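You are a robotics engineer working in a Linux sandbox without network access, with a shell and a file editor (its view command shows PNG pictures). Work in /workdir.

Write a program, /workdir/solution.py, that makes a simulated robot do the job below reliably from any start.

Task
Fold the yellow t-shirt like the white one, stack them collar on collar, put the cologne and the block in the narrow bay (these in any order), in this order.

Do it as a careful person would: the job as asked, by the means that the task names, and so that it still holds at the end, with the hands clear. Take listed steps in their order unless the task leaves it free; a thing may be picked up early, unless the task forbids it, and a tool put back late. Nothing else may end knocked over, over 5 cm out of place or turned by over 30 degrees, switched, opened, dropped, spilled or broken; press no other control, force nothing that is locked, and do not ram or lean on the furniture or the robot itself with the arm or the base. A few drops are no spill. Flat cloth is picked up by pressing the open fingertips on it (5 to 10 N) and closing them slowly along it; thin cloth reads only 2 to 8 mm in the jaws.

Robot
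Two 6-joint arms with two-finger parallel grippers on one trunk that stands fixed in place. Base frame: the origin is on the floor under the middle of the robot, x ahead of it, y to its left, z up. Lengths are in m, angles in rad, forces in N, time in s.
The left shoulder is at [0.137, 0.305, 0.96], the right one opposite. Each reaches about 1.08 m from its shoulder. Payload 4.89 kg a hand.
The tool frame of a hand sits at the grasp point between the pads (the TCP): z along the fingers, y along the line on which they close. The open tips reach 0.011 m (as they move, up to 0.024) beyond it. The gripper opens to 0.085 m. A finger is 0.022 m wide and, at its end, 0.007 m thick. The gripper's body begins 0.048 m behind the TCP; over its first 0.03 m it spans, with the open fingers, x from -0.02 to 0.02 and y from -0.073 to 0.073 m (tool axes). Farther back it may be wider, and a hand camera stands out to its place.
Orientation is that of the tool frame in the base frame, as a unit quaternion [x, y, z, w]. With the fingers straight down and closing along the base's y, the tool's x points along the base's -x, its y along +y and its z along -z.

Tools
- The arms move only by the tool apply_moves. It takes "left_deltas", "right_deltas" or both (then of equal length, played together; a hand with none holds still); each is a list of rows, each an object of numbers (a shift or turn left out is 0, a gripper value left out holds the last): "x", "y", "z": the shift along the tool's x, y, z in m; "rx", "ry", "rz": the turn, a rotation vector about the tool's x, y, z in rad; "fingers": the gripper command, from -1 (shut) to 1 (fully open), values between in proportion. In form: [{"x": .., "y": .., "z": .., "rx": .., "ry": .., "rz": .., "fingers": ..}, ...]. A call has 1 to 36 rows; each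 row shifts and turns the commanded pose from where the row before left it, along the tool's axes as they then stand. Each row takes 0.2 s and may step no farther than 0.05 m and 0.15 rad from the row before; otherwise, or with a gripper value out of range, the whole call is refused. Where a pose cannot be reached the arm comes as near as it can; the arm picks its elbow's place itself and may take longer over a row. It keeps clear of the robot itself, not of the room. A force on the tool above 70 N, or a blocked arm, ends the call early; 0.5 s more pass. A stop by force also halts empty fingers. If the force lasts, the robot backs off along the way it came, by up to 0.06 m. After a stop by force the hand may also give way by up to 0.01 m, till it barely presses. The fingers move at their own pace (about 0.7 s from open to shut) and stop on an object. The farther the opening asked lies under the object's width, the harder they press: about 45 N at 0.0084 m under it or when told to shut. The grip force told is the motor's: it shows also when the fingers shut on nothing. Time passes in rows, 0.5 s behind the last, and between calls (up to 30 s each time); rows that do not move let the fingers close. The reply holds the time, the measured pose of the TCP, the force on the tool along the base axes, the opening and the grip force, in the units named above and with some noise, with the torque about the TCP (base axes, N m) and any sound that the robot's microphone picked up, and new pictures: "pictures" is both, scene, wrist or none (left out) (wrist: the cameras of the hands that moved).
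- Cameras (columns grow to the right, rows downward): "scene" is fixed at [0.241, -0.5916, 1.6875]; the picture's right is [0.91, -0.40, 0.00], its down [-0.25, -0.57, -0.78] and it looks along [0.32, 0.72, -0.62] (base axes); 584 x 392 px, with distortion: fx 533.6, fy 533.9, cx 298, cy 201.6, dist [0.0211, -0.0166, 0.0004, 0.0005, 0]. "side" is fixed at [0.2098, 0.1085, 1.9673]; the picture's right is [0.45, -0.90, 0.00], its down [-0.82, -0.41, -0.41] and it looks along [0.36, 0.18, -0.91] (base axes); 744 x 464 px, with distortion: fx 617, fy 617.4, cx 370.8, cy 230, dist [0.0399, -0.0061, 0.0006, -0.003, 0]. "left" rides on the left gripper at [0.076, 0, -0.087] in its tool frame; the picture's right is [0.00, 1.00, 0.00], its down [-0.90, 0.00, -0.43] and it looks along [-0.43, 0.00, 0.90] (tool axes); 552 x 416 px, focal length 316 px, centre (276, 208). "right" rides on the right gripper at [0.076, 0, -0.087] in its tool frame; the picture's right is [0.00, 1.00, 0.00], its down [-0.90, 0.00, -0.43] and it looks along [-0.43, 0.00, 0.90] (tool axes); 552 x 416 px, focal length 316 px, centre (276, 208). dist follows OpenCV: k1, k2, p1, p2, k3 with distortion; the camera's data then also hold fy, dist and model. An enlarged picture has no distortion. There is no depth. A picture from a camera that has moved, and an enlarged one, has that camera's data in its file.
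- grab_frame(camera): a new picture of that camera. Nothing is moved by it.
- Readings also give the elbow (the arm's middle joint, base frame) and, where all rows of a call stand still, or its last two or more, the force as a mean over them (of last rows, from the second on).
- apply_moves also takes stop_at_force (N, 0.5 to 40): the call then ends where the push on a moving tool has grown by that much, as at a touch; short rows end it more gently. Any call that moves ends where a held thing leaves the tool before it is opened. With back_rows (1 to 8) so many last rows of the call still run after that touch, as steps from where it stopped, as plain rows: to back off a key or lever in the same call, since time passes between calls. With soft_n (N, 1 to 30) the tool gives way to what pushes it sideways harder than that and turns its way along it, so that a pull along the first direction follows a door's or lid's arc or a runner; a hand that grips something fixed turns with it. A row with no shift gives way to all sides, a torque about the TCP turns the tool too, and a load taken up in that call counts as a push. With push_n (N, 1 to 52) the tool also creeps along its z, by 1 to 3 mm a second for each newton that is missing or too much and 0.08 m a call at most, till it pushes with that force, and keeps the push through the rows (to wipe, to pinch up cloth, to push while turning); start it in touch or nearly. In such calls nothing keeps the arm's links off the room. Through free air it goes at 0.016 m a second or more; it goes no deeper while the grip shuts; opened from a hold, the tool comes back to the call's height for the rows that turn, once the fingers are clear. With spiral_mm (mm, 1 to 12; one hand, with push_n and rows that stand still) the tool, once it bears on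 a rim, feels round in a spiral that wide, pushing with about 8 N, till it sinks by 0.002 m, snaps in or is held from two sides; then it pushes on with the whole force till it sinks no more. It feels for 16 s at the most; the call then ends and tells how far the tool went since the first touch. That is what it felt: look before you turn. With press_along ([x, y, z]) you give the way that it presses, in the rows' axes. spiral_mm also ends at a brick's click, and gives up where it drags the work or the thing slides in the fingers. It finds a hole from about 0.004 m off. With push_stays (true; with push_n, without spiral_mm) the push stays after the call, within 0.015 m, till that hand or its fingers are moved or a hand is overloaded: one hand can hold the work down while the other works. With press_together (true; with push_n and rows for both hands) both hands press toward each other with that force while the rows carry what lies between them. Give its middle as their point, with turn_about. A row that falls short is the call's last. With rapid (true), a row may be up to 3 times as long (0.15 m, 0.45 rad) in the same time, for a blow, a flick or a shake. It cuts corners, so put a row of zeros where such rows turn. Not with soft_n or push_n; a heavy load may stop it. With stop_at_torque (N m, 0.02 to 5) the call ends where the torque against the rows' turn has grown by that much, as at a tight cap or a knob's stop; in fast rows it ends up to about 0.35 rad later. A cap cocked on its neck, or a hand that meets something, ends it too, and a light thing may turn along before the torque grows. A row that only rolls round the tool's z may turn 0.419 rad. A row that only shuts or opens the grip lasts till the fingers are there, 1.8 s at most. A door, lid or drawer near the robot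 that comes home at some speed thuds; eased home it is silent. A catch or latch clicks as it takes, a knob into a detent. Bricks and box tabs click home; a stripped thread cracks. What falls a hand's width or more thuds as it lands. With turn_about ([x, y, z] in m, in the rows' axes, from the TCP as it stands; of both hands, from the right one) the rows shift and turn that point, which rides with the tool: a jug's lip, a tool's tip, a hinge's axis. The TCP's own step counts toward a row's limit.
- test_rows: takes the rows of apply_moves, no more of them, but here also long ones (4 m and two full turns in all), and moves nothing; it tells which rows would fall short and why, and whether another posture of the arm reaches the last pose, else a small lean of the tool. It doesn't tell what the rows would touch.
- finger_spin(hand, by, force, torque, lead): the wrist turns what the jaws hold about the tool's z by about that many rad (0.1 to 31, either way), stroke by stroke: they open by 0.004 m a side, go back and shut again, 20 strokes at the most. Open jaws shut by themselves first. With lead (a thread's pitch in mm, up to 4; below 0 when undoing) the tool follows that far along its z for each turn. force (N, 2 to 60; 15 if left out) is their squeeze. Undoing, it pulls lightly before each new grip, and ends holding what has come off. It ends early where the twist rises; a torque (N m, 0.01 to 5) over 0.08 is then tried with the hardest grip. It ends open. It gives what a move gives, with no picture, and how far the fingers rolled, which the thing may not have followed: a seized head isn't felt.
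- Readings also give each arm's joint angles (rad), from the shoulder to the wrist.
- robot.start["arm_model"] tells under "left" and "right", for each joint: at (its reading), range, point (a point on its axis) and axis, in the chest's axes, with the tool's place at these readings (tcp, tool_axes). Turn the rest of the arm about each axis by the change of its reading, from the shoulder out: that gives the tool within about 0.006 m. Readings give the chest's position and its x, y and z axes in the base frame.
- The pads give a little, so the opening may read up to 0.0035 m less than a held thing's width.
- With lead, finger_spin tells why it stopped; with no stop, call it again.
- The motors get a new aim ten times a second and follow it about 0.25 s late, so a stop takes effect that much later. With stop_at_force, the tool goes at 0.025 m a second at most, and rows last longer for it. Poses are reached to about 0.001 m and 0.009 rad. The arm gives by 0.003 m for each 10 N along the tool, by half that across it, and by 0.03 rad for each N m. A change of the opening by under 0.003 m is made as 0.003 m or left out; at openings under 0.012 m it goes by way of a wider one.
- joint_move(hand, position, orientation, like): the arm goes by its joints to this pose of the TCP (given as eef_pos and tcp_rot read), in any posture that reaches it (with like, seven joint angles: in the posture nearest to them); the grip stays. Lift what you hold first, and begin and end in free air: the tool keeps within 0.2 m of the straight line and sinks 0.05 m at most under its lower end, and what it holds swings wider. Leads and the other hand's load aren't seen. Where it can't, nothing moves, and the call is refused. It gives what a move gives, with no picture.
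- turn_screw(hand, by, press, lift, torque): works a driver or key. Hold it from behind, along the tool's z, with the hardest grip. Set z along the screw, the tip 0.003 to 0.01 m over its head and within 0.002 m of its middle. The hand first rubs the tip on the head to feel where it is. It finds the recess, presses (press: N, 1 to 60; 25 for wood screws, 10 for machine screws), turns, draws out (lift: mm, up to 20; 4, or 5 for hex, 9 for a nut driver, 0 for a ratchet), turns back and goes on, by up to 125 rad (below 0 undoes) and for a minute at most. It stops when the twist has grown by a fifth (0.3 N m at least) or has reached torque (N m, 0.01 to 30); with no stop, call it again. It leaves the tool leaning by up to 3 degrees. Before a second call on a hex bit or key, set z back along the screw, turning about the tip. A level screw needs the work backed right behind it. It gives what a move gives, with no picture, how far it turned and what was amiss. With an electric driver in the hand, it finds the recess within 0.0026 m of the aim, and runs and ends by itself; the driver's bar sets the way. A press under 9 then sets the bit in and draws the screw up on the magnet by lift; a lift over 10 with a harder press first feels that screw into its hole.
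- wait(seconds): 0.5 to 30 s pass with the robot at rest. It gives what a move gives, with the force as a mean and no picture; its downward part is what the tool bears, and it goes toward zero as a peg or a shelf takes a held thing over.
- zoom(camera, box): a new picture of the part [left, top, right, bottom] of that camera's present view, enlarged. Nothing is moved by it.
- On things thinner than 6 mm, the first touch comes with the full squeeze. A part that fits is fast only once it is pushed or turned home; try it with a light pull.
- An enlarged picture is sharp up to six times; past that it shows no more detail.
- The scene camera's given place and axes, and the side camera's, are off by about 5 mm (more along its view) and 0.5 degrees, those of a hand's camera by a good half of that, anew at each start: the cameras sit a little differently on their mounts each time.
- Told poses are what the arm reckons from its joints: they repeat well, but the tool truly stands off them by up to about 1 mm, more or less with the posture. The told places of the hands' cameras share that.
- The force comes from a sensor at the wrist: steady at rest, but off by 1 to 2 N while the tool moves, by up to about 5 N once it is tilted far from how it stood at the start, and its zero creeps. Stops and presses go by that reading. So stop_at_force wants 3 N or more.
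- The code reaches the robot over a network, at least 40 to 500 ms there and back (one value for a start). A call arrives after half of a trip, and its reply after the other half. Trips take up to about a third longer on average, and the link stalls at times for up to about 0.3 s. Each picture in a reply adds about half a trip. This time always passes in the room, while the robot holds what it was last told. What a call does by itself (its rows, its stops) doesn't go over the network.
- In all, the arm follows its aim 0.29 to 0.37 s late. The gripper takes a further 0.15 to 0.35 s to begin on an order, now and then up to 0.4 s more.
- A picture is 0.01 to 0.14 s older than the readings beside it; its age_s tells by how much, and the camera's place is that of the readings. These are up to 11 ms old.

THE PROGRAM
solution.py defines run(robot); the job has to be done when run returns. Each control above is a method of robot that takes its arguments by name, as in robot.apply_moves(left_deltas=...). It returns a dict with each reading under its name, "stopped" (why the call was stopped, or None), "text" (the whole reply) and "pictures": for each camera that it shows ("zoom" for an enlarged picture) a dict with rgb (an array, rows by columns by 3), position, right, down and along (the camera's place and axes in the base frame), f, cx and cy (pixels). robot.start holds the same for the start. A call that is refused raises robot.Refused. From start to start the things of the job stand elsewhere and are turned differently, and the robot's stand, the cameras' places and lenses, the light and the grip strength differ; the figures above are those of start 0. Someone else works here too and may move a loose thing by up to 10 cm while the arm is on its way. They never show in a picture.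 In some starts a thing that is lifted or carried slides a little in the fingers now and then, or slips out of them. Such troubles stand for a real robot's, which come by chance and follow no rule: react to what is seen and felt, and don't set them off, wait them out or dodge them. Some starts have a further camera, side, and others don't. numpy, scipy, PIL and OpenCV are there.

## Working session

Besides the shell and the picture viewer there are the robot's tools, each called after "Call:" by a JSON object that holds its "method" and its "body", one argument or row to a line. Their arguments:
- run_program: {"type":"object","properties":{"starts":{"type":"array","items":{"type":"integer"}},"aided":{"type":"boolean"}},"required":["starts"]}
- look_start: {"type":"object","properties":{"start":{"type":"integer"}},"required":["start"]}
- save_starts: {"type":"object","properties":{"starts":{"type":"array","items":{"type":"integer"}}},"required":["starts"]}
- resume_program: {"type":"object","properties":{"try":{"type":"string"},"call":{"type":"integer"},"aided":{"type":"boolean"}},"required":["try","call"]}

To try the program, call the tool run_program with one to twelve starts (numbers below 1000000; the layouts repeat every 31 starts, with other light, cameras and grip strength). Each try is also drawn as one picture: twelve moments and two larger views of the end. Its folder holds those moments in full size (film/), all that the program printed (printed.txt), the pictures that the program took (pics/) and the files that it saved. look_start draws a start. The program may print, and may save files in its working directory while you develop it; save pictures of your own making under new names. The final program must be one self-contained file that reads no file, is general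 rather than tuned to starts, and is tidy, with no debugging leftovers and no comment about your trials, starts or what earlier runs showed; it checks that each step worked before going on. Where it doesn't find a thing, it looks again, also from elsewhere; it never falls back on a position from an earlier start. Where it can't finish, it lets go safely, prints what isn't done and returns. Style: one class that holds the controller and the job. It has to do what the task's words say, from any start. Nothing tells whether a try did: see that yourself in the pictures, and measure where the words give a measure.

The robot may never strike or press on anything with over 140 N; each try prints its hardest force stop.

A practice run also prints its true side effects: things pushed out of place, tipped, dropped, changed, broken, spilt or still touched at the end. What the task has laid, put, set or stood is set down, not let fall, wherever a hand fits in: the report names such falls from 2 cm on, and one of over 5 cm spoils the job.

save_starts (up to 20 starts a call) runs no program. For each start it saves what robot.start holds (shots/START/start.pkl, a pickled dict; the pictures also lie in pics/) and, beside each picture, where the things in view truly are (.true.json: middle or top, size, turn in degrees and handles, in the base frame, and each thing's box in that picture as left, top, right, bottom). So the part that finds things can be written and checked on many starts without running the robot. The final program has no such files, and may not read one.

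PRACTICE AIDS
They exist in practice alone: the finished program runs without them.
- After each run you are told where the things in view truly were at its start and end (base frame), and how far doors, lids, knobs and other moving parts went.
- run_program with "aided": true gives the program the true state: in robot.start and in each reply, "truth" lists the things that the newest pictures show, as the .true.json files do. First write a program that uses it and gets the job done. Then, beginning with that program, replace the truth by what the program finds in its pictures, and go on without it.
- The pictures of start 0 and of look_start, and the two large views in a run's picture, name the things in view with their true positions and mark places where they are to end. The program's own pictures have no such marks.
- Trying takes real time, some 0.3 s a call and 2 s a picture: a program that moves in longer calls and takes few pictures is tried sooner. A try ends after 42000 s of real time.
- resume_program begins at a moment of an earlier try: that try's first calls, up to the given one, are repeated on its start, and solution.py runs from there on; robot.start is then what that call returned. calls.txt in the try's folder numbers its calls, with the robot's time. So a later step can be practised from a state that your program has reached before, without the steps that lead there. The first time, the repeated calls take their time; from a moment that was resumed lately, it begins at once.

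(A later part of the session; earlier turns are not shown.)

```bash
cd /workdir; cat src/b_see.py
```

```text
    # ---------------------------------------------------------------- pictures

    @staticmethod
    def project(picture, points):
        """Pixel places of points in the base frame."""
        offset = np.asarray(points, float) - picture['position']
        depth = np.maximum(offset @ picture['along'], 1e-3)
        x, y = offset @ picture['right'] / depth, offset @ picture['down'] / depth
        if picture.get('dist') is not None:
            k1, k2, p1, p2, k3 = picture['dist']
            r2 = np.minimum(x * x + y * y, 1.0)
            gain = 1 + k1 * r2 + k2 * r2 ** 2 + k3 * r2 ** 3
            x, y = (x * gain + 2 * p1 * x * y + p2 * (r2 + 2 * x * x),
                    y * gain + p1 * (r2 + 2 * y * y) + 2 * p2 * x * y)
        pixels = np.stack([picture['cx'] + picture['f'] * x, picture['cy'] + picture.get('fy', picture['f']) * y], -1)
        return np.clip(pixels, -1e4, 1e4)

    @staticmethod
    def ray(picture, pixels):
        pixels = np.asarray(pixels, float)
        x, y = (pixels[..., 0] - picture['cx']) / picture['f'], (pixels[..., 1] - picture['cy']) / picture['f']
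        return unit(x[..., None] * picture['right'] + y[..., None] * picture['down'] + picture['along'])

    def unproject(self, picture, pixels, z):
        """Where the rays through pixels meet the level z."""
        ray = self.ray(picture, pixels)
        return (picture['position'] + ray * ((z - picture['position'][2]) / np.minimum(ray[..., 2:], -0.05)))[..., :2]

    def prepare(self, picture, camera):
        """Add to a picture the mask of the pixels that the robot does not hide."""
        picture = dict(picture)
        hidden = np.zeros(picture['rgb'].shape[:2], np.uint8)
        for hand in HANDS:
            pose = self.now(hand)
            tcp, turn = self.frame(pose)
            gap = self.width(hand) / 2
            for side in (-1, 1):
                box = [[x, side * y, z] for x, z, ys in ((0.014, 0.026 - 0.15 * gap, (gap - 0.003, gap + 0.012)),
                                                         (0.022, -0.02, (gap - 0.006, gap + 0.03)),
                                                         (0.024, -0.06, (0.0, 0.075)))
                       for y in ys for x in (x, -x)]
                pixels = self.project(picture, tcp + np.array(box) @ turn.T)
                cv2.fillConvexPoly(hidden, cv2.convexHull(pixels.astype(np.int32)), 1)
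            if hand != camera:
                for point in self.body(hand, pose):
                    depth = (point - picture['position']) @ picture['along']
                    if depth > 0.1:
                        centre = tuple(int(v) for v in self.project(picture, point))
                        cv2.circle(hidden, centre, int(picture['f'] * 0.08 / depth), 1, -1)
        picture['free'] = ~morph(hidden, cv2.MORPH_DILATE, max(1, picture['f'] / 70))
        return self.balanced(picture, camera)

    def balanced(self, picture, camera):
        """The picture with its colour cast and its brightness evened out, so that the table is mid grey."""
        if self.table:
            grid = self.grid(self.table['corner'] + self.table['size'] / 2 @ self.table['axes'], 1.4, 0.01)
            rgb, valid = self.rectify(picture, grid, self.z)
            bare = valid & (self.table_margin(grid) > 0.02) & (np.ptp(rgb, axis=-1) < 0.25 * rgb.max(-1))
            if self.tray:
                bare &= self.outside(self.tray, grid) > 0.02
            if bare.sum() > 150:
                self.gains[camera] = 128 / np.median(rgb[bare], 0)
        return dict(picture, rgb=picture['rgb'].astype(np.float32) * np.float32(self.gains.get(camera, 1.0)))

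    def snap(self, camera):
        return self.prepare(self.read(self.robot.grab_frame(camera=camera))['pictures'][camera], camera)

    @staticmethod
    def grid(centre, size, step):
        """Table places of the cells of a square map; seen from above, x runs along its columns."""
        ticks = (np.arange(int(size / step)) + 0.5) * step - size / 2
        return np.stack(np.meshgrid(centre[0] + ticks, centre[1] - ticks), -1)

    @staticmethod
    def place_of(grid, cells):
        step = grid[0, 1, 0] - grid[0, 0, 0]
        return grid[0, 0] + np.asarray(cells, float) * [step, -step]

    @staticmethod
    def cell_of(grid, places):
        step = grid[0, 1, 0] - grid[0, 0, 0]
        return (np.asarray(places) - grid[0, 0]) / [step, -step]

    def rectify(self, picture, grid, z):
        """The picture as a map of the level z, and where it is valid."""
        pixels = self.project(picture, at_height(grid, z)).astype(np.float32)
        colour = cv2.remap(picture['rgb'], pixels, None, cv2.INTER_CUBIC, borderMode=cv2.BORDER_REPLICATE)
        return colour.astype(np.float32), cv2.remap(picture['free'].astype(np.uint8), pixels, None, cv2.INTER_NEAREST) > 0

    @staticmethod
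    def coloured(rgb, colour):
        """Mask of the pixels of one of the job's colours."""
        r, g, b = np.moveaxis(cv2.GaussianBlur(rgb.astype(np.float32), (0, 0), 0.8) + 4, -1, 0)
        if colour == 'yellow':
            return (b < 0.56 * r) & (b < 0.62 * g) & (g > 0.66 * r) & (g < 1.04 * r) & (r > 40)
        if colour == 'red':
            return (g < 0.62 * r) & (b < 0.64 * r) & (b > 0.68 * g) & (r > 45)
        if colour == 'orange':
            return (g < 0.64 * r) & (b < 0.5 * r) & (r > 60)
        if colour == 'teal':
            return (r < 0.78 * g) & (b > 0.82 * g) & (b < 1.25 * g) & (g < 135)
        return (r < 0.77 * b) & (b - g > 0.44 * (g - r) + 1) & (g > 0.68 * b) & (g > r) & (b > 62)

    def blob(self, picture, colour):
        """Pixel at the middle of the largest patch of a colour, or None."""
        patch = largest(morph(self.coloured(picture['rgb'], colour) & picture['free'], cv2.MORPH_OPEN, 2))
        return np.argwhere(patch).mean(0)[::-1] if patch.sum() > 250 else None

    def view_pose(self, hand, target, height, yaw=None):
        """A reachable pose from which the hand camera looks at a table place as steeply as it can."""
        bearing = self.bearing(hand, target)
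        options = np.array([(back, tilt, h) for back in np.arange(-0.04, 0.5, 0.02)
                            for tilt in np.arange(-0.3, 1.1, 0.05) for h in height * np.array([1.0, 0.9, 0.8])])
        back, tilt, h = options.T
        off_axis = np.arctan2(back, h) - tilt - 0.445
        facing = bearing if yaw is None else yaw
        poses = np.zeros((len(options), 7))
        poses[:, 3], poses[:, 4:6], poses[:, 6] = facing, tilt[:, None] * heading(facing), OPEN
        tcp, turn = self.frame(poses)
        poses[:, :3] = at_height(target - back[:, None] * heading(facing), self.z + h) - tcp - turn @ CAMERA
        cost = abs(np.arctan2(back, h)) + 4 * abs(off_axis + 0.16) + 1.5 * (1 - h / height)
        cost[~self.feasible(hand, poses, 0.02) | (self.distance(hand, poses) < 0.3)] = np.inf
        if not np.isfinite(cost.min()):
            raise Failed('no place to look from')
        return poses[cost.argmin()]

    def nearer_hand(self, point):
        return min(HANDS, key=lambda hand: self.distance(hand, point))

    def look(self, target, height=0.5, hand=None):
        hand = hand or self.nearer_hand(target)
        self.travel({hand: self.view_pose(hand, np.asarray(target), height)})
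        return self.snap(hand)

    # ---------------------------------------------------------------- the table and what stands on it

    def on_table(self, points):
        """Coordinates along the table's front edge and from there to the wall."""
        return (np.asarray(points) - self.table['corner']) @ self.table['axes'].T

    def table_margin(self, points):
        inside = self.on_table(points)
        return np.minimum(inside, self.table['size'] - inside).min(-1)

    def fit_table(self, pictures, heap):
        """The rectangle round the heap that best holds the table's colour."""
        step = 0.005
        grid = self.grid(heap, 2.4, step)
        votes, weights = np.zeros(grid.shape[:2]), np.full(grid.shape[:2], 1e-3)
        ring = abs(length(grid - heap) - 0.19) < 0.06
        for picture in pictures:
            rgb, valid = self.rectify(picture, grid, self.z)
            wanted = np.any([self.coloured(rgb, c) for c in ('yellow', 'teal')], 0)
            logs = np.log(cv2.GaussianBlur(rgb, (0, 0), 1.0) + 4)
            tint, light = logs[..., 0] + logs[..., 1] - 2 * logs[..., 2], logs.mean(-1)
            sample = valid & ~morph(wanted, cv2.MORPH_DILATE, 3) & (ring if (ring & valid).sum() > 800 else True)
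            sample &= tint < np.percentile(tint[sample], 30) + 0.06
            like = (abs(tint - np.median(tint[sample])) < 0.11) & (abs(light - np.median(light[sample])) < 0.4)
            weight = valid * (picture['f'] / length(at_height(grid, self.z) - picture['position']) / 500) ** 2
            weight = weight * (4.0 if picture.get('dist') is None else 1.0)
            votes += weight * np.where(like | wanted, 1.0, -1.0)
            weights += weight
        score = (votes / weights - 0.15 * (weights < 2e-3)).astype(np.float32)
        middle = len(score) // 2

        def best_box(angle):
            spin = cv2.getRotationMatrix2D((middle - 0.5, middle - 0.5), -np.degrees(angle), 1)
            turned = cv2.warpAffine(score, spin, score.shape, borderValue=-0.15)
            top, bottom, left, right = middle - 20, middle + 20, middle - 20, middle + 20
            for _ in range(3):
                line = turned[top:bottom].sum(0)
                left, right = middle - 1 - np.cumsum(line[middle - 1::-1]).argmax(), middle + 1 + np.cumsum(line[middle:]).argmax()
                line = turned[:, left:right].sum(1)
                top, bottom = middle - 1 - np.cumsum(line[middle - 1::-1]).argmax(), middle + 1 + np.cumsum(line[middle:]).argmax()
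            return turned[top:bottom, left:right].sum(), angle, (left, right, top, bottom)

        angle = max(best_box(a) for a in np.radians(np.arange(-45, 45, 3)))[1]
        _, angle, (left, right, top, bottom) = max(best_box(a) for a in angle + np.radians(np.arange(-2, 2.1, 0.25)))
        axes = np.array([heading(angle), left_of(heading(angle))])
        size = np.array([right - left, bottom - top]) * step
        centre = heap + np.array([(left + right) / 2 - middle, middle - (top + bottom) / 2]) * step @ axes
        if size[1] > size[0]:
            axes, size = axes[::-1], size[::-1]
        back = axes[1] * np.sign(axes[1] @ centre)
        axes = np.array([-left_of(back), back])
        self.table = dict(corner=centre - size / 2 @ axes, axes=axes, size=size)

    def fit_rectangle(self, grid, mask):
        """Centre, long direction and (length, width) of the smallest rectangle round a mask."""
        corners = self.place_of(grid, cv2.boxPoints(cv2.minAreaRect(np.argwhere(mask)[:, ::-1].astype(np.float32))))
        sides = sorted([corners[1] - corners[0], corners[2] - corners[1]], key=length, reverse=True)
        return dict(centre=corners.mean(0), along=unit(sides[0]), size=length(np.array(sides)))

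    @staticmethod
    def within(box, points):
        """Coordinates of points along and across a rectangle, from its centre."""
        return (np.asarray(points) - box['centre']) @ np.array([box['along'], left_of(box['along'])]).T

    def outside(self, box, points):
        """Distance of points from a rectangle, negative within it."""
        over = abs(self.within(box, points)) - box['size'] / 2
        return length(np.maximum(over, 0)) + np.minimum(over.max(-1), 0)

    def fit_tray(self, picture, near):
        """Find the tray and its narrow bay; false if the picture does not show all of it."""
        grid = self.grid(near, 0.8, 0.001)
        rgb, valid = self.rectify(picture, grid, self.z + TRAY_HEIGHT)
        teal = largest(morph(self.coloured(rgb, 'teal') & valid, cv2.MORPH_OPEN, 4))
        if teal.sum() < 15000:
            return False
        tray = self.fit_rectangle(grid, teal)
        inner = self.outside(tray, grid) < 0
        if (inner & ~valid).sum() > 0.06 * inner.sum() or abs(tray['size'][0] / tray['size'][1] - 1.47) > 0.12:
            self.tray = self.tray or tray
            return False
        along, across = np.moveaxis(self.within(tray, grid), -1, 0)
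        if along[teal].mean() > 0:
            tray['along'], along = -tray['along'], -along
        strip = teal & (abs(across) < 0.4 * tray['size'][1])
        ticks = np.round((along[strip] + tray['size'][0] / 2) * 1000).astype(int).clip(0)
        profile = np.bincount(ticks, rgb[strip].sum(-1)) / np.maximum(np.bincount(ticks), 1)
        ridge = ndimage.gaussian_filter1d(profile, 1) - ndimage.median_filter(profile, 15)
        divider = (60 + ridge[60:100].argmax()) / 1000
        if self.pile:
            self.pile = self.with_tray(self.pile, tray['centre'], angle_of(tray['along']) - angle_of(self.tray['along']))
        self.tray = tray
        self.bay = dict(centre=tray['centre'] + tray['along'] * (divider - tray['size'][0]) / 2,
                        along=left_of(tray['along']), size=np.array([tray['size'][1] - 0.006, divider - 0.004]))
        return True

    def fit_pile(self, picture):
        """Find the folded white shirt in the tray; its direction 'along' points to its collar."""
        grid = self.grid(self.tray['centre'], 0.5, 0.001)
        rgb, valid = self.rectify(picture, grid, self.z + PILE_HEIGHT)
        inner = (self.outside(self.tray, grid) < -0.008) & valid
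        bright = inner & (rgb[..., 0] > 0.88 * rgb[..., 1]) & (rgb[..., 0] > 0.55 * np.percentile(rgb[inner][:, 0], 90))
        shirt = ndimage.binary_fill_holes(largest(morph(bright, cv2.MORPH_OPEN, 3)))
        if shirt.sum() < 20000:
            return False
        pile = self.fit_rectangle(grid, shirt)
        along = self.within(pile, grid[shirt])[:, 0]
        rim = pile['size'][0] / 2 - 0.02
        if (along > rim).sum() > (along < -rim).sum():
            pile['along'] = -pile['along']
        self.pile = dict(pile, size=pile['size'] + 0.008)     # its rounded rim is too dark to be seen
        return True

    def silhouette(self, picture, base, rings, axis=UP, count=16, yaw=0.0):
        """Outline in a picture of a solid that is given by its rings (radius, distance from the base)."""
        sideways = np.eye(3)[:2] if axis[2] else np.array([np.cross(axis, UP), UP])
        rim = heading(yaw + (np.arange(count) + 0.5) * 2 * np.pi / count) @ sideways
        points = np.concatenate([base + distance * axis + radius * rim for radius, distance in rings])
        return cv2.convexHull(self.project(picture, points).astype(np.float32))

    @staticmethod
    def overlap(one, other):
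        """The share of two convex outlines that they have in common."""
        common = cv2.intersectConvexConvex(one, other)[0]
        return common / max(cv2.contourArea(one) + cv2.contourArea(other) - common, 1e-6)

    def match_outline(self, pixels, model, place, yaws):
        """(quality, place, yaw) for which a model's outline best matches that of some pixels."""
        hull, fits = cv2.convexHull(pixels.astype(np.float32)), []
        for start in at_height(np.tile(place, (len(yaws), 1)), yaws):
            simplex = start + np.vstack([np.zeros(3), np.diag([0.006, 0.006, 0.25])])
            fits.append(optimize.minimize(lambda v: -self.overlap(hull, model(v[:2], v[2])), start, method='Nelder-Mead',
                                          options=dict(initial_simplex=simplex, xatol=3e-3, fatol=2e-3)))
        fit = min(fits, key=lambda fit: fit.fun)
        return -fit.fun, fit.x[:2], fit.x[2]

    def fit_block(self, picture, pixels, z):
        """The cube that best explains red pixels."""
        rings = [((BLOCK_SIDE - 0.002) / 2 ** 0.5, height) for height in (0.001, BLOCK_SIDE)]
        quality, place, yaw = self.match_outline(
            pixels, lambda place, yaw: self.silhouette(picture, at_height(place, z), rings, UP, 4, yaw),
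            self.unproject(picture, pixels.mean(0), z + 0.028), [0.0, 0.52, 1.05])
        return dict(quality=quality, place=place, yaw=yaw, lying=False)

    def bottle_match(self, picture, pixels, base, axis):
        """How well a bottle that is placed so explains blue pixels; where its label may be, either will do."""
        expected = np.zeros(picture['free'].shape, np.uint8)
        parts = [([(BOTTLE_RADIUS, 0.002), (BOTTLE_RADIUS, LABEL[0])], 2), ([(BOTTLE_RADIUS, height) for height in LABEL], 1),
                 ([(BOTTLE_RADIUS, LABEL[1]), *BOTTLE[1:]], 2), (CAP, 0)]
        for rings, kind in parts[::1 if axis @ (picture['position'] - base) > BOTTLE_MIDDLE else -1]:
            cv2.fillConvexPoly(expected, np.round(self.silhouette(picture, base, rings, axis) * 16).astype(np.int32), kind, shift=4)
        found = expected[pixels[:, 1], pixels[:, 0]]
        return (found == 2).sum() / (((expected == 2) & picture['free']).sum() + (found == 0).sum() + 1)

    def fit_standing(self, picture, pixels, z):
        """The place of the standing bottle that best explains blue pixels."""
        place = self.unproject(picture, pixels.mean(0), z + 0.05)
        for _ in range(3):
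            anchor = self.project(picture, at_height(place, z + 0.06))
            half = int(0.075 * picture['f'] / length(at_height(place, z + 0.06) - picture['position']))
            origin = np.round(anchor) - half
            weights = np.zeros((2 * half + 1,) * 2, np.float32)
            for rings, weight in ((BOTTLE, 1.4), (BOTTLE[1:], 2.0), (CAP, 0.0)):
                outline = self.silhouette(picture, at_height(place, z), rings) - origin
                cv2.fillConvexPoly(weights, np.round(outline * 16).astype(np.int32), weight, shift=4)
            blue = np.zeros_like(weights)
            inside = (pixels - origin)[(abs(pixels - origin - half) <= half).all(1)].astype(int)
            blue[inside[:, 1], inside[:, 0]] = 1
            score = cv2.GaussianBlur(cv2.filter2D(blue, -1, weights, borderType=cv2.BORDER_CONSTANT), (0, 0), 1.0)
            shift = np.array(np.unravel_index(score.argmax(), score.shape))[::-1] - half
            place = self.unproject(picture, anchor + shift, z + 0.06)
        return place

    def fit_cologne(self, picture, pixels, z):
        """The bottle, standing or lying, that best explains blue pixels; a lying one's yaw points to the cap."""
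        def lying(place, yaw):
            return at_height(place - BOTTLE_MIDDLE * heading(yaw), z + BOTTLE_RADIUS), at_height(heading(yaw), 0.0)

        def outline(place, yaw):
            base, axis = lying(place, yaw)
            return self.silhouette(picture, base, BOTTLE, axis)

        place = self.fit_standing(picture, pixels, z)
        fits = [dict(quality=self.bottle_match(picture, pixels, at_height(place, z), UP), place=place, yaw=0.0, lying=False)]
        places = self.unproject(picture, pixels, z + BOTTLE_RADIUS)
        along = angle_of(np.linalg.eigh(np.cov(places.T))[1][:, 1])
        for guess in (along, along + np.pi):
            _, place, yaw = self.match_outline(pixels, outline, places.mean(0), [guess])
            fits.append(dict(quality=self.bottle_match(picture, pixels, *lying(place, yaw)), place=place, yaw=yaw, lying=True))
        return max(fits, key=lambda fit: fit['quality'])

    def fit_thing(self, name, picture):
        """Place and turn of the block or the cologne if a picture shows it well, else None."""
        mask = self.coloured(picture['rgb'], 'red' if name == 'block' else 'blue') & picture['free']
        scale = picture['f'] / (picture['position'][2] - self.z)
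        mask = morph(mask, cv2.MORPH_OPEN, scale * 0.0008)
        count, labels = cv2.connectedComponents(morph(mask, cv2.MORPH_DILATE, scale * (0.012 if name == 'block' else 0.03)).astype(np.uint8))
        labels[~mask] = 0
        fits = []
        for label in 1 + np.argsort(-np.bincount(labels.ravel(), minlength=count)[1:])[:6]:
            pixels = np.argwhere(labels == label)[:, ::-1]
            if not (0.008 * scale) ** 2 < len(pixels) < (0.12 * scale) ** 2:
                continue
            place = self.unproject(picture, pixels.mean(0), self.z + 0.03)
            whole = (pixels.min(0) > 1).all() and (pixels.max(0) < np.array(mask.shape[::-1]) - 2).all()
            in_tray = self.outside(self.tray, place) < 0
            solid = len(pixels) > 0.93 * cv2.contourArea(cv2.convexHull(pixels.astype(np.float32)))
            printed = name == 'block' and (solid or self.outside(self.pile, place) < -0.01)
            if whole and not printed and (in_tray or self.table_margin(place) > -0.02):
                z = self.z + TRAY_FLOOR * in_tray
                fits.append((self.fit_block if name == 'block' else self.fit_cologne)(picture, pixels, z))
        return max((fit for fit in fits if fit['quality'] > (0.62 if name == 'block' else 0.45)), key=lambda fit: fit['quality'], default=None)
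```

```bash
cd /workdir; cat src/c_things.py
```

```text
    # ---------------------------------------------------------------- survey

    def survey(self):
        """Find the table, its height, the tray and the loose things."""
        pictures = [self.prepare(picture, camera) for camera, picture in self.state['pictures'].items()]
        heap = self.unproject(*self.search('yellow', pictures), self.z + 0.025)
        tray = self.unproject(*self.search('teal', pictures), self.z + 0.015)
        close = self.look(heap)
        pixel = self.blob(close, 'yellow')
        if pixel is None:
            raise Failed('the yellow t-shirt is not where it seemed to be')
        self.shirt_at = self.unproject(close, pixel, self.z + 0.025)
        pictures += [close, self.look(tray, 0.45), self.snap('scene')]
        self.fit_table(pictures, self.shirt_at)
        self.fit_tray(pictures[-2], tray)
        self.feel_table(pictures[-3:-1])
        self.find_tray(tray, pictures[-2])
        far_end = self.shirt_at + 0.25 * unit(self.shirt_at - self.tray['centre'])
        pictures.append(self.look(far_end, 0.5))
        self.fit_table(pictures, self.shirt_at)
        self.tray_home = self.tray_aside = self.tray
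        for name in ('cologne', 'block'):
            self.find_thing(name, [pictures[-1], self.balanced(close, None)])

    def search(self, colour, pictures):
        """A picture that shows a colour and the pixel; the hands look around if the fixed cameras do not."""
        for picture in pictures:
            if picture.get('dist') is not None and self.blob(picture, colour) is not None:
                return picture, self.blob(picture, colour)
        for bearing in (0.0, 0.5, -0.5):
            for hand in HANDS:
                picture = self.look(self.arms[hand]['base'][:2] + 0.75 * heading(bearing), 0.5, hand)
                if self.blob(picture, colour) is not None:
                    return picture, self.blob(picture, colour)
        raise Failed('nothing %s in sight' % colour)

    def feel_table(self, pictures):
        """Take the table's height by touching a bare place of it."""
        grid = self.grid(self.shirt_at, 1.2, 0.005)
        bare = np.zeros(grid.shape[:2], bool)
        for picture in pictures:
            rgb, valid = self.rectify(picture, grid, self.z)
            plain = np.ptp(rgb, axis=-1) < 0.2 * rgb.max(-1)
            bare |= morph(valid & plain & (self.table_margin(grid) > 0), cv2.MORPH_ERODE, 8)
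        room = ndimage.distance_transform_edt(bare) * 0.005 + 0.04
        if self.tray:
            room = np.minimum(room, self.outside(self.tray, grid))
        reach = np.minimum(*(self.distance(hand, grid) for hand in HANDS))
        worth = np.where(bare & (self.on_table(grid)[..., 1] < self.table['size'][1] - 0.2), np.minimum(room, 0.12), -1)
        spot = grid[np.unravel_index((worth - np.maximum(reach - 0.85, 0) - 0.01 * reach).argmax(), worth.shape)]
        hand = self.nearer_hand(spot)
        above = self.pose(hand, at_height(spot, self.z + 0.12), self.bearing(hand, spot), opening=0.0)
        self.travel({hand: self.within_reach(hand, above)})
        if not self.touch_down(hand, 0.24):
            raise Failed('the table was not felt')
        self.z = self.now(hand)[2] + 0.0003 * self.state[hand + '_force'][2]
        self.note('the table is %.3f m high' % self.z)

    def find_tray(self, near, picture=None, covered=False):
        """Measure tray, bay and white shirt, looking again from other places until a picture shows them well."""
        for height, shift in ((0.45, 0.0), (0.52, 0.0), (0.5, 0.08), (0.5, -0.08), (0.42, 0.0)):
            picture = picture or self.look(near + shift * self.table['axes'][1], height)
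            if self.fit_tray(picture, near) and (covered or self.fit_pile(picture)):
                return picture
            near, picture = self.tray['centre'] if self.tray else near, None
        raise Failed('the tray with the white t-shirt was not found')

    def find_thing(self, name, pictures=()):
        """Locate the block or the cologne, looking along all of the table if need be."""
        places = [self.things[name]['place']] if name in self.things else []
        places += [self.table['corner'] + self.table['size'] * [u, v] @ self.table['axes']
                   for v in (0.35, 0.7) for u in (0.6, 0.85, 0.35, 0.1)]
        pictures = list(pictures)
        while pictures or places:
            thing = self.fit_thing(name, pictures.pop(0) if pictures else self.look(places.pop(0), 0.45))
            if thing and thing['lying']:
                thing = self.fit_thing(name, self.look(thing['place'], 0.3))
            if thing:
                self.things[name] = thing
                return
        raise Failed('the %s was not found' % name)

    def notice_things(self, picture):
        """Look again for a loose thing that a picture shows in a new place; true if there was one."""
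        moved = False
        for name, known in self.things.items():
            thing = self.fit_thing(name, picture)
            if thing and thing['quality'] > 0.75 and length(thing['place'] - known['place']) > 0.03:
                self.note('the %s has been moved' % name)
                self.find_thing(name, [picture])
                moved = True
        return moved

    # ---------------------------------------------------------------- the cologne and the block

    @staticmethod
    def bulk(name, thing):
        """Radius and height of the room that a loose thing takes."""
        if thing['lying']:
            return 0.055, 2 * BOTTLE_RADIUS + 0.015
        return 0.028, BLOCK_SIDE if name == 'block' else BOTTLE_HEIGHT

    def clearance(self, poses, ignore=None):
        """Least distance of fingers, knuckles and camera from the tray's walls, the shirts in it and the loose things."""
        tcp, turn = self.frame(poses)
        finger = [(0.011, 0.008, 0.022), (0.011, 0.012, 0.005), (0.011, 0.016, -0.012), (0.02, 0.034, -0.05)]
        jaws = np.array([[edge * x, side * y, z] for side in (-1, 1) for edge in (-1, 1) for x, y, z in finger])
        jaws = jaws + poses[..., 6, None, None] / 2 * np.sign(jaws) * [0, 1, 0]
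        rest = [[0, 0, TIP], [0.045, 0, -0.15], [0.045, 0, -0.22]] + [CAMERA + [0.02, y, 0.015] for y in (-0.025, 0.025)]
        points = np.concatenate([jaws, np.broadcast_to(rest, jaws.shape[:-2] + (len(rest), 3))], -2)
        points = tcp[..., None, :] + np.einsum('...ij,...kj->...ki', turn, points)
        places, height = points[..., :2], points[..., 2] - self.z
        walls = np.minimum(abs(self.outside(self.tray, places) + 0.002), abs(self.outside(self.bay, places) - 0.002)) - 0.002
        gaps = [np.maximum(walls, height - TRAY_HEIGHT)]
        if ignore:
            gaps.append(np.maximum(self.outside(self.pile, places), height - STACK_HEIGHT))
        for name, thing in self.things.items():
            if name != ignore:
                radius, top = self.bulk(name, thing)
                gaps.append(np.maximum(length(places - thing['place']) - radius, height - top))
        return np.min(gaps, axis=(0, -1))

    def upright_poses(self, hand, place, z, yaws, tilts, opening):
        """All combinations of yaws and tilts at one place."""
        middle = self.neutral(hand, place)
        yaws, tilts = np.meshgrid(middle + wrap(np.asarray(yaws) - middle), tilts, indexing='ij')
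        poses = np.zeros(yaws.shape + (7,))
        poses[..., :3], poses[..., 3], poses[..., 6] = at_height(place, z), yaws, opening
        poses[..., 4:6] = tilts[..., None] * heading(yaws)
        return poses

    def from_shirt(self, places):
        """Distance of places from the yellow shirt, negative within it."""
        sides = spatial.ConvexHull(self.shirt_outline).equations
        return (places @ sides[:, :2].T + sides[:, 2]).max(-1)

    def ways_to_take(self, name, hand, goal, purpose):
        """Ways to grip a thing and to set it down: yaws, tilts and fingertip height for each of the two."""
        thing, tilts = self.things[name], np.arange(-1.0, 0.66, 0.05)
        any_yaw = angle_of(self.tray['along']) + np.radians(np.arange(0, 360, 10))
        if name == 'block':
            return [((thing['yaw'] + np.arange(4) * np.pi / 2, tilts, 0.013), (any_yaw, tilts, 0.013))]
        if not thing['lying']:
            return [((any_yaw, tilts, 0.03), (any_yaw, tilts, 0.03))]
        leans, spread = np.arange(0.5, 1.06, 0.05), np.linspace(-0.6, 0.6, 7)
        ends = ((1, thing['yaw'] + np.pi), (-1, thing['yaw']))
        if purpose == 'upright':
            return [(([yaw], sign * leans, 0.012), (yaw + spread, sign * (leans - np.pi / 2), BOTTLE_MIDDLE)) for sign, yaw in ends]
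        return [(([yaw], tilts, 0.008), (self.bearing(hand, goal) + turn + spread / 2, tilts, 0.008))
                for _, yaw in ends for turn in (0.0, np.pi) if purpose == 'aside']

    def plan_carry(self, name, goal, purpose='aside', hands=HANDS):
        """The cheapest grip and set-down for taking a thing 'aside', into the 'bay' or 'upright'; None if there is none."""
        size, in_bay = BLOCK_SIDE if name == 'block' else 2 * BOTTLE_RADIUS, purpose == 'bay'

        def costs(hand, poses):
            room = self.clearance(poses, name)
            good = self.feasible(hand, poses) & self.feasible(hand, poses + 0.06 * np.eye(7)[2]) & (room > 0.002)
            good[good] = self.passes_idle(hand, poses[good])
            cost = 0.08 * abs(poses[..., 3] - self.neutral(hand, poses)) + 0.5 * length(poses[..., 4:6])
            return np.where(good, cost + 25 * np.maximum(0.025 - room, 0), np.inf)

        plans = []
        for hand in hands:
            for (yaws, tilts, z), (end_yaws, end_tilts, end_z) in self.ways_to_take(name, hand, goal, purpose):
                grips = self.upright_poses(hand, self.things[name]['place'], self.z + z, yaws, tilts, size + 0.024)
                downs = self.upright_poses(hand, goal, self.z + end_z + in_bay * TRAY_FLOOR, end_yaws, end_tilts, size + 0.012)
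                tips = grips[..., None, :2] + left_of(heading(grips[..., None, 3])) * (size / 2 + 0.018) * [[1], [-1]]
                pick = costs(hand, grips) + 25 * np.clip(0.025 - self.from_shirt(tips).min(-1), 0, 0.03)
                askew = in_bay * abs(heading(downs[..., 3]) @ self.bay['along'])
                put = costs(hand, downs) + np.where(askew < 0.55, askew, np.inf)
                total = pick[:, None] + put + 0.05 * abs(grips[:, None, :, 3] - downs[..., 3])
                for i, k, tilt in zip(*np.unravel_index(np.argsort(total, axis=None)[:120:4], total.shape)):
                    grip, down = grips[i, tilt], downs[k, tilt]
                    if np.isfinite(total[i, k, tilt]) and self.feasible(hand, self.carried(grip, down, 12) + 0.02 * np.eye(7)[2], -1).all():
                        plans.append(dict(cost=total[i, k, tilt], hand=hand, size=size, grip=grip, down=down))
                        break
        return min(plans, key=lambda plan: plan['cost'], default=None)

    @staticmethod
    def carried(grip, down, count):
        """Poses between a grip and a set-down; the tilt stays one about the jaws' line."""
        poses = np.linspace(grip, down, count)
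        poses[:, 4:6] = np.linspace(*(pose[4:6] @ heading(pose[3]) for pose in (grip, down)), count)[:, None] * heading(poses[:, 3])
        return poses

    def approach(self, name, goal, purpose):
        """Bring a hand over a thing and see that the thing is still there; the plan for carrying it, or None."""
        for _ in range(3):
            plan, before = self.plan_carry(name, goal, purpose), self.things[name]
            if plan is None:
                break
            hand = plan['hand']
            above = self.within_reach(hand, self.shifted(plan['grip'], z=self.z + self.bulk(name, before)[1] + 0.045, opening=OPEN))
            if not self.travel({hand: above}):
                break
            thing = self.fit_thing(name, self.snap(hand))
            if thing and thing['lying'] == before['lying'] and length(thing['place'] - before['place']) < 0.02:
                self.things[name] = before if thing['lying'] else thing
                return self.plan_carry(name, goal, purpose, [hand]) or plan
            self.find_thing(name)
            if self.things[name]['lying'] != before['lying']:
                break
            if length(self.things[name]['place'] - before['place']) < 0.01 and self.travel({hand: above}):
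                return self.plan_carry(name, goal, purpose, [hand])
        return None

    def carry(self, name, goal, purpose='aside'):
        """Pick up the block or the cologne, set it down at the goal and see where it has come to be."""
        plan = self.approach(name, goal, purpose)
        if plan is None:
            return
        hand, grip, size = plan['hand'], plan['grip'], plan['size']
        shut = size - 0.012

        def held():
            return size - 0.006 < self.width(hand) < size + 0.005

        self.move({hand: [self.within_reach(hand, self.shifted(grip, z=self.now(hand)[2] - 0.015))]})
        if not self.move({hand: [self.shifted(grip, [0, 0, 0.05]), grip]}, stop_at_force=9):
            self.move({hand: [self.shifted(grip, opening=shut)]}, rest=4)
            way = [self.shifted(pose, opening=shut) for pose in self.carry_route(name, plan, purpose)]
            if held() and not self.move({hand: way}, speed=0.11) and held():
                self.move({hand: [self.shifted(plan['down'], [0, 0, -0.016], opening=shut)]}, speed=0.05, stop_at_force=4)
            elif held():
                self.touch_down(hand, 0.12, 4.0)
            self.things[name]['place'] = self.now(hand)[:2]
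        self.let_go(hand, size + 0.012)
        self.find_thing(name)

    def rise_over(self, name, places):
        """How high a carried thing has to be at places: just off the bare table, higher over what lies on it."""
        extra = 0.03 * self.things[name]['lying']
        rise = np.where(self.outside(self.tray, places) < 0.06 + extra, TRAY_HEIGHT + 0.014, 0.013)
        rise[np.minimum(self.from_shirt(places), self.outside(self.pile, places)) < 0.027 + extra] = 0.1
        for other, thing in self.things.items():
            if other != name:
                radius, top = self.bulk(other, thing)
                rise = np.where(length(places - thing['place']) < radius + 0.05 + extra, np.maximum(rise, top + 0.02), rise)
        return rise

    def carry_route(self, name, plan, purpose):
        """Poses for a carried thing along a short way that keeps low and off the table's edges."""
        hand, grip, down = plan['hand'], plan['grip'], plan['down']
        bends = self.grid((grip[:2] + down[:2]) / 2, 0.901, 0.06).reshape(-1, 1, 2)
        parts = np.linspace(0, 1, 14)[:, None]
        ways = np.concatenate([grip[:2] + parts * (bends - grip[:2]), bends + parts[1:] * (down[:2] - bends)], 1)
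        steps, reach, deep = length(np.diff(ways, axis=1)), self.distance(hand, ways), self.on_table(ways)[..., 1]
        risk = 1 + 40 * self.rise_over(name, ways) + 60 * np.maximum(0.11 - self.table_margin(ways), 0)
        risk += 300 * np.maximum(np.maximum(reach - max(*reach[0, [0, -1]], 0.9), min(*reach[0, [0, -1]], 0.4) - reach), 0)
        risk += 300 * np.maximum(deep - max(*deep[0, [0, -1]], self.table['size'][1] - 0.15), 0)
        best = (steps * risk[:, 1:]).sum(1).argmin()
        run = np.append(0, np.cumsum(steps[best]))
        poses = self.carried(grip, down, int(run[-1] / 0.02) + 6)
        poses[:, :2] = np.column_stack([np.interp(np.linspace(0, run[-1], len(poses)), run, ways[best, :, k]) for k in (0, 1)])
        rise = ndimage.maximum_filter1d(self.rise_over(name, poses[:, :2]), 3) + 0.01 * (purpose == 'upright')
        poses[:, 2] = max(grip[2], down[2] - 0.002) + rise
        return [*poses, self.shifted(down, [0, 0, 0.015])]

    def let_go(self, hand, opening):
        """Open the jaws, then lift the hand clear."""
        pose = self.shifted(self.now(hand), opening=max(opening, self.width(hand)))
        self.move({hand: [pose]}, rest=3)
        self.move({hand: [self.shifted(pose, [0, 0, 0.04]), self.within_reach(hand, self.shifted(pose, z=self.z + 0.15))]})

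    def free_spots(self, name):
        """Bare places of the table where a thing may be put, their room, and their distance from a hand that reaches the bay."""
        spots = self.grid(self.table['corner'] + self.table['size'] / 2 @ self.table['axes'], 1.4, 0.02).reshape(-1, 2)
        room = np.min([self.table_margin(spots) + 0.01, self.from_shirt(spots) - 0.015]
                      + [self.outside(tray, spots) for tray in (self.tray, self.tray_home, self.tray_aside)]
                      + [length(spots - thing['place']) - 0.055 for other, thing in self.things.items() if other != name], 0)
        reach = np.min([self.distance(hand, spots) for hand in HANDS if self.distance(hand, self.tray_home['centre']) < 1.0], 0)
        good = (room > 0.055 + 0.015 * self.things[name]['lying']) & (abs(reach - 0.66) < 0.31)
        return spots[good], room[good], reach[good]

    def carry_to_best(self, name, spots, worth):
        """Take a thing to the worthiest spot that can easily be reached; false if there is none."""
        plans = ((spots[i], self.plan_carry(name, spots[i])) for i in np.argsort(-worth)[:120:2])
        goal = next((spot for spot, plan in plans if plan and plan['cost'] < 2.0), None)
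        if goal is not None:
            self.note('moving the %s aside' % name)
            self.carry(name, goal)
        return goal is not None

    def park(self, name, busy):
        """Put a thing far from busy places, unless it is there already."""
        for attempt in range(4):
            thing, (spots, _, _) = self.things[name], self.free_spots(name)
            if not len(spots):
                return
            room = np.minimum(self.room_from(busy, spots), 0.2)
            worth = room - 0.06 * length(spots - thing['place']) - 0.6 * (name == 'cologne') * np.maximum(0.1 - self.table_margin(spots), 0)
            enough = self.room_from(busy, thing['place'][None])[0] > min(0.15, room[worth.argmax()] - 0.025 - 0.02 * attempt)
            if enough and length(spots - thing['place']).min() < 0.03 or not self.carry_to_best(name, spots, worth):
                return

    @staticmethod
    def room_from(busy, places):
        """Distance of places from busy ones; each group of those comes with an allowance."""
        return np.min([length(places[:, None] - points).min(1) + allowance for points, allowance in busy], 0)

    def park_things(self, busy):
        for name in sorted(self.things, key=lambda name: -length(self.things[name]['place'] - self.shirt_at)):
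            self.park(name, busy)

    def clear_work_area(self):
        """Move the cologne and the block to where neither the shirt, the hands nor the tray will touch them."""
        busy = [(self.shirt_outline[::4], 0.0), (np.linspace(self.shirt_at, self.pile['centre'], 6), 0.0)]
        with self.without_things():
            for hold, side in ((SHOULDER_HOLD, 1), (SHOULDER_HOLD, -1), (HALF_HOLD, None)):
                plan = self.plan_lay(hold, side)
                busy += [(plan['cover'], 0.0)] + [(point + back * unit(self.arms[hand]['base'][:2] - point), 0.0)
                                                  for back in (0.1, 0.2) for hand in HANDS for point in [np.array(plan[hand])]]
            stands = self.stacking_stands()
        if stands:
            stand = stands[max(stands, key=lambda order: -order * plan['along'] @ self.baseline)]
            busy.append((self.swept_by_tray(stand['centre'], stand['turn']), 0.07))
        self.park_things(busy)

    @contextlib.contextmanager
    def without_things(self):
        """Plan as if the cologne and the block were not there."""
        known, self.things = self.things, {}
        try:
            yield
        finally:
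            self.things = known

    def in_bay(self, name):
        return self.outside(self.bay, self.things[name]['place']) < -0.012

    def put_in_bay(self, name):
        """Stand the cologne or the block in the bay, by way of an easier place if need be; true if it is seen there."""
        self.find_thing(name)
        for _ in range(9):
            thing = self.things[name]
            if self.in_bay(name) and not thing['lying']:
                break
            self.find_tray(self.tray['centre'], covered=True)
            goals = self.bay['centre'] + np.array([0.05, -0.05, 0.07, -0.07, 0.03, -0.03])[:, None] * self.bay['along']
            for other in set(self.things) - {name}:
                goals = goals[length(goals - self.things[other]['place']) > self.bulk(other, self.things[other])[0] + 0.05]
            plans = [(plan['cost'] + 0.02 * i, i) for i, goal in enumerate(goals) for plan in [self.plan_carry(name, goal, 'bay')] if plan]
            spots, room, reach = self.free_spots(name)
            roomy = np.minimum(room, self.table['size'][1] - 0.11 - self.on_table(spots)[:, 1])
            if plans:
                self.note('putting the %s into the bay' % name)
                self.carry(name, goals[min(plans)[1]], 'bay')
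            elif (thing['lying'] and length(spots[roomy > 0.09] - thing['place']).min(initial=1) < 0.02
                  and self.plan_carry(name, thing['place'], 'upright')):
                self.note('standing the %s up' % name)
                self.carry(name, thing['place'], 'upright')
            elif not self.carry_to_best(name, spots, np.minimum(roomy, 0.2) - 0.5 * abs(reach - 0.66)):
                break
        return self.in_bay(name)
```

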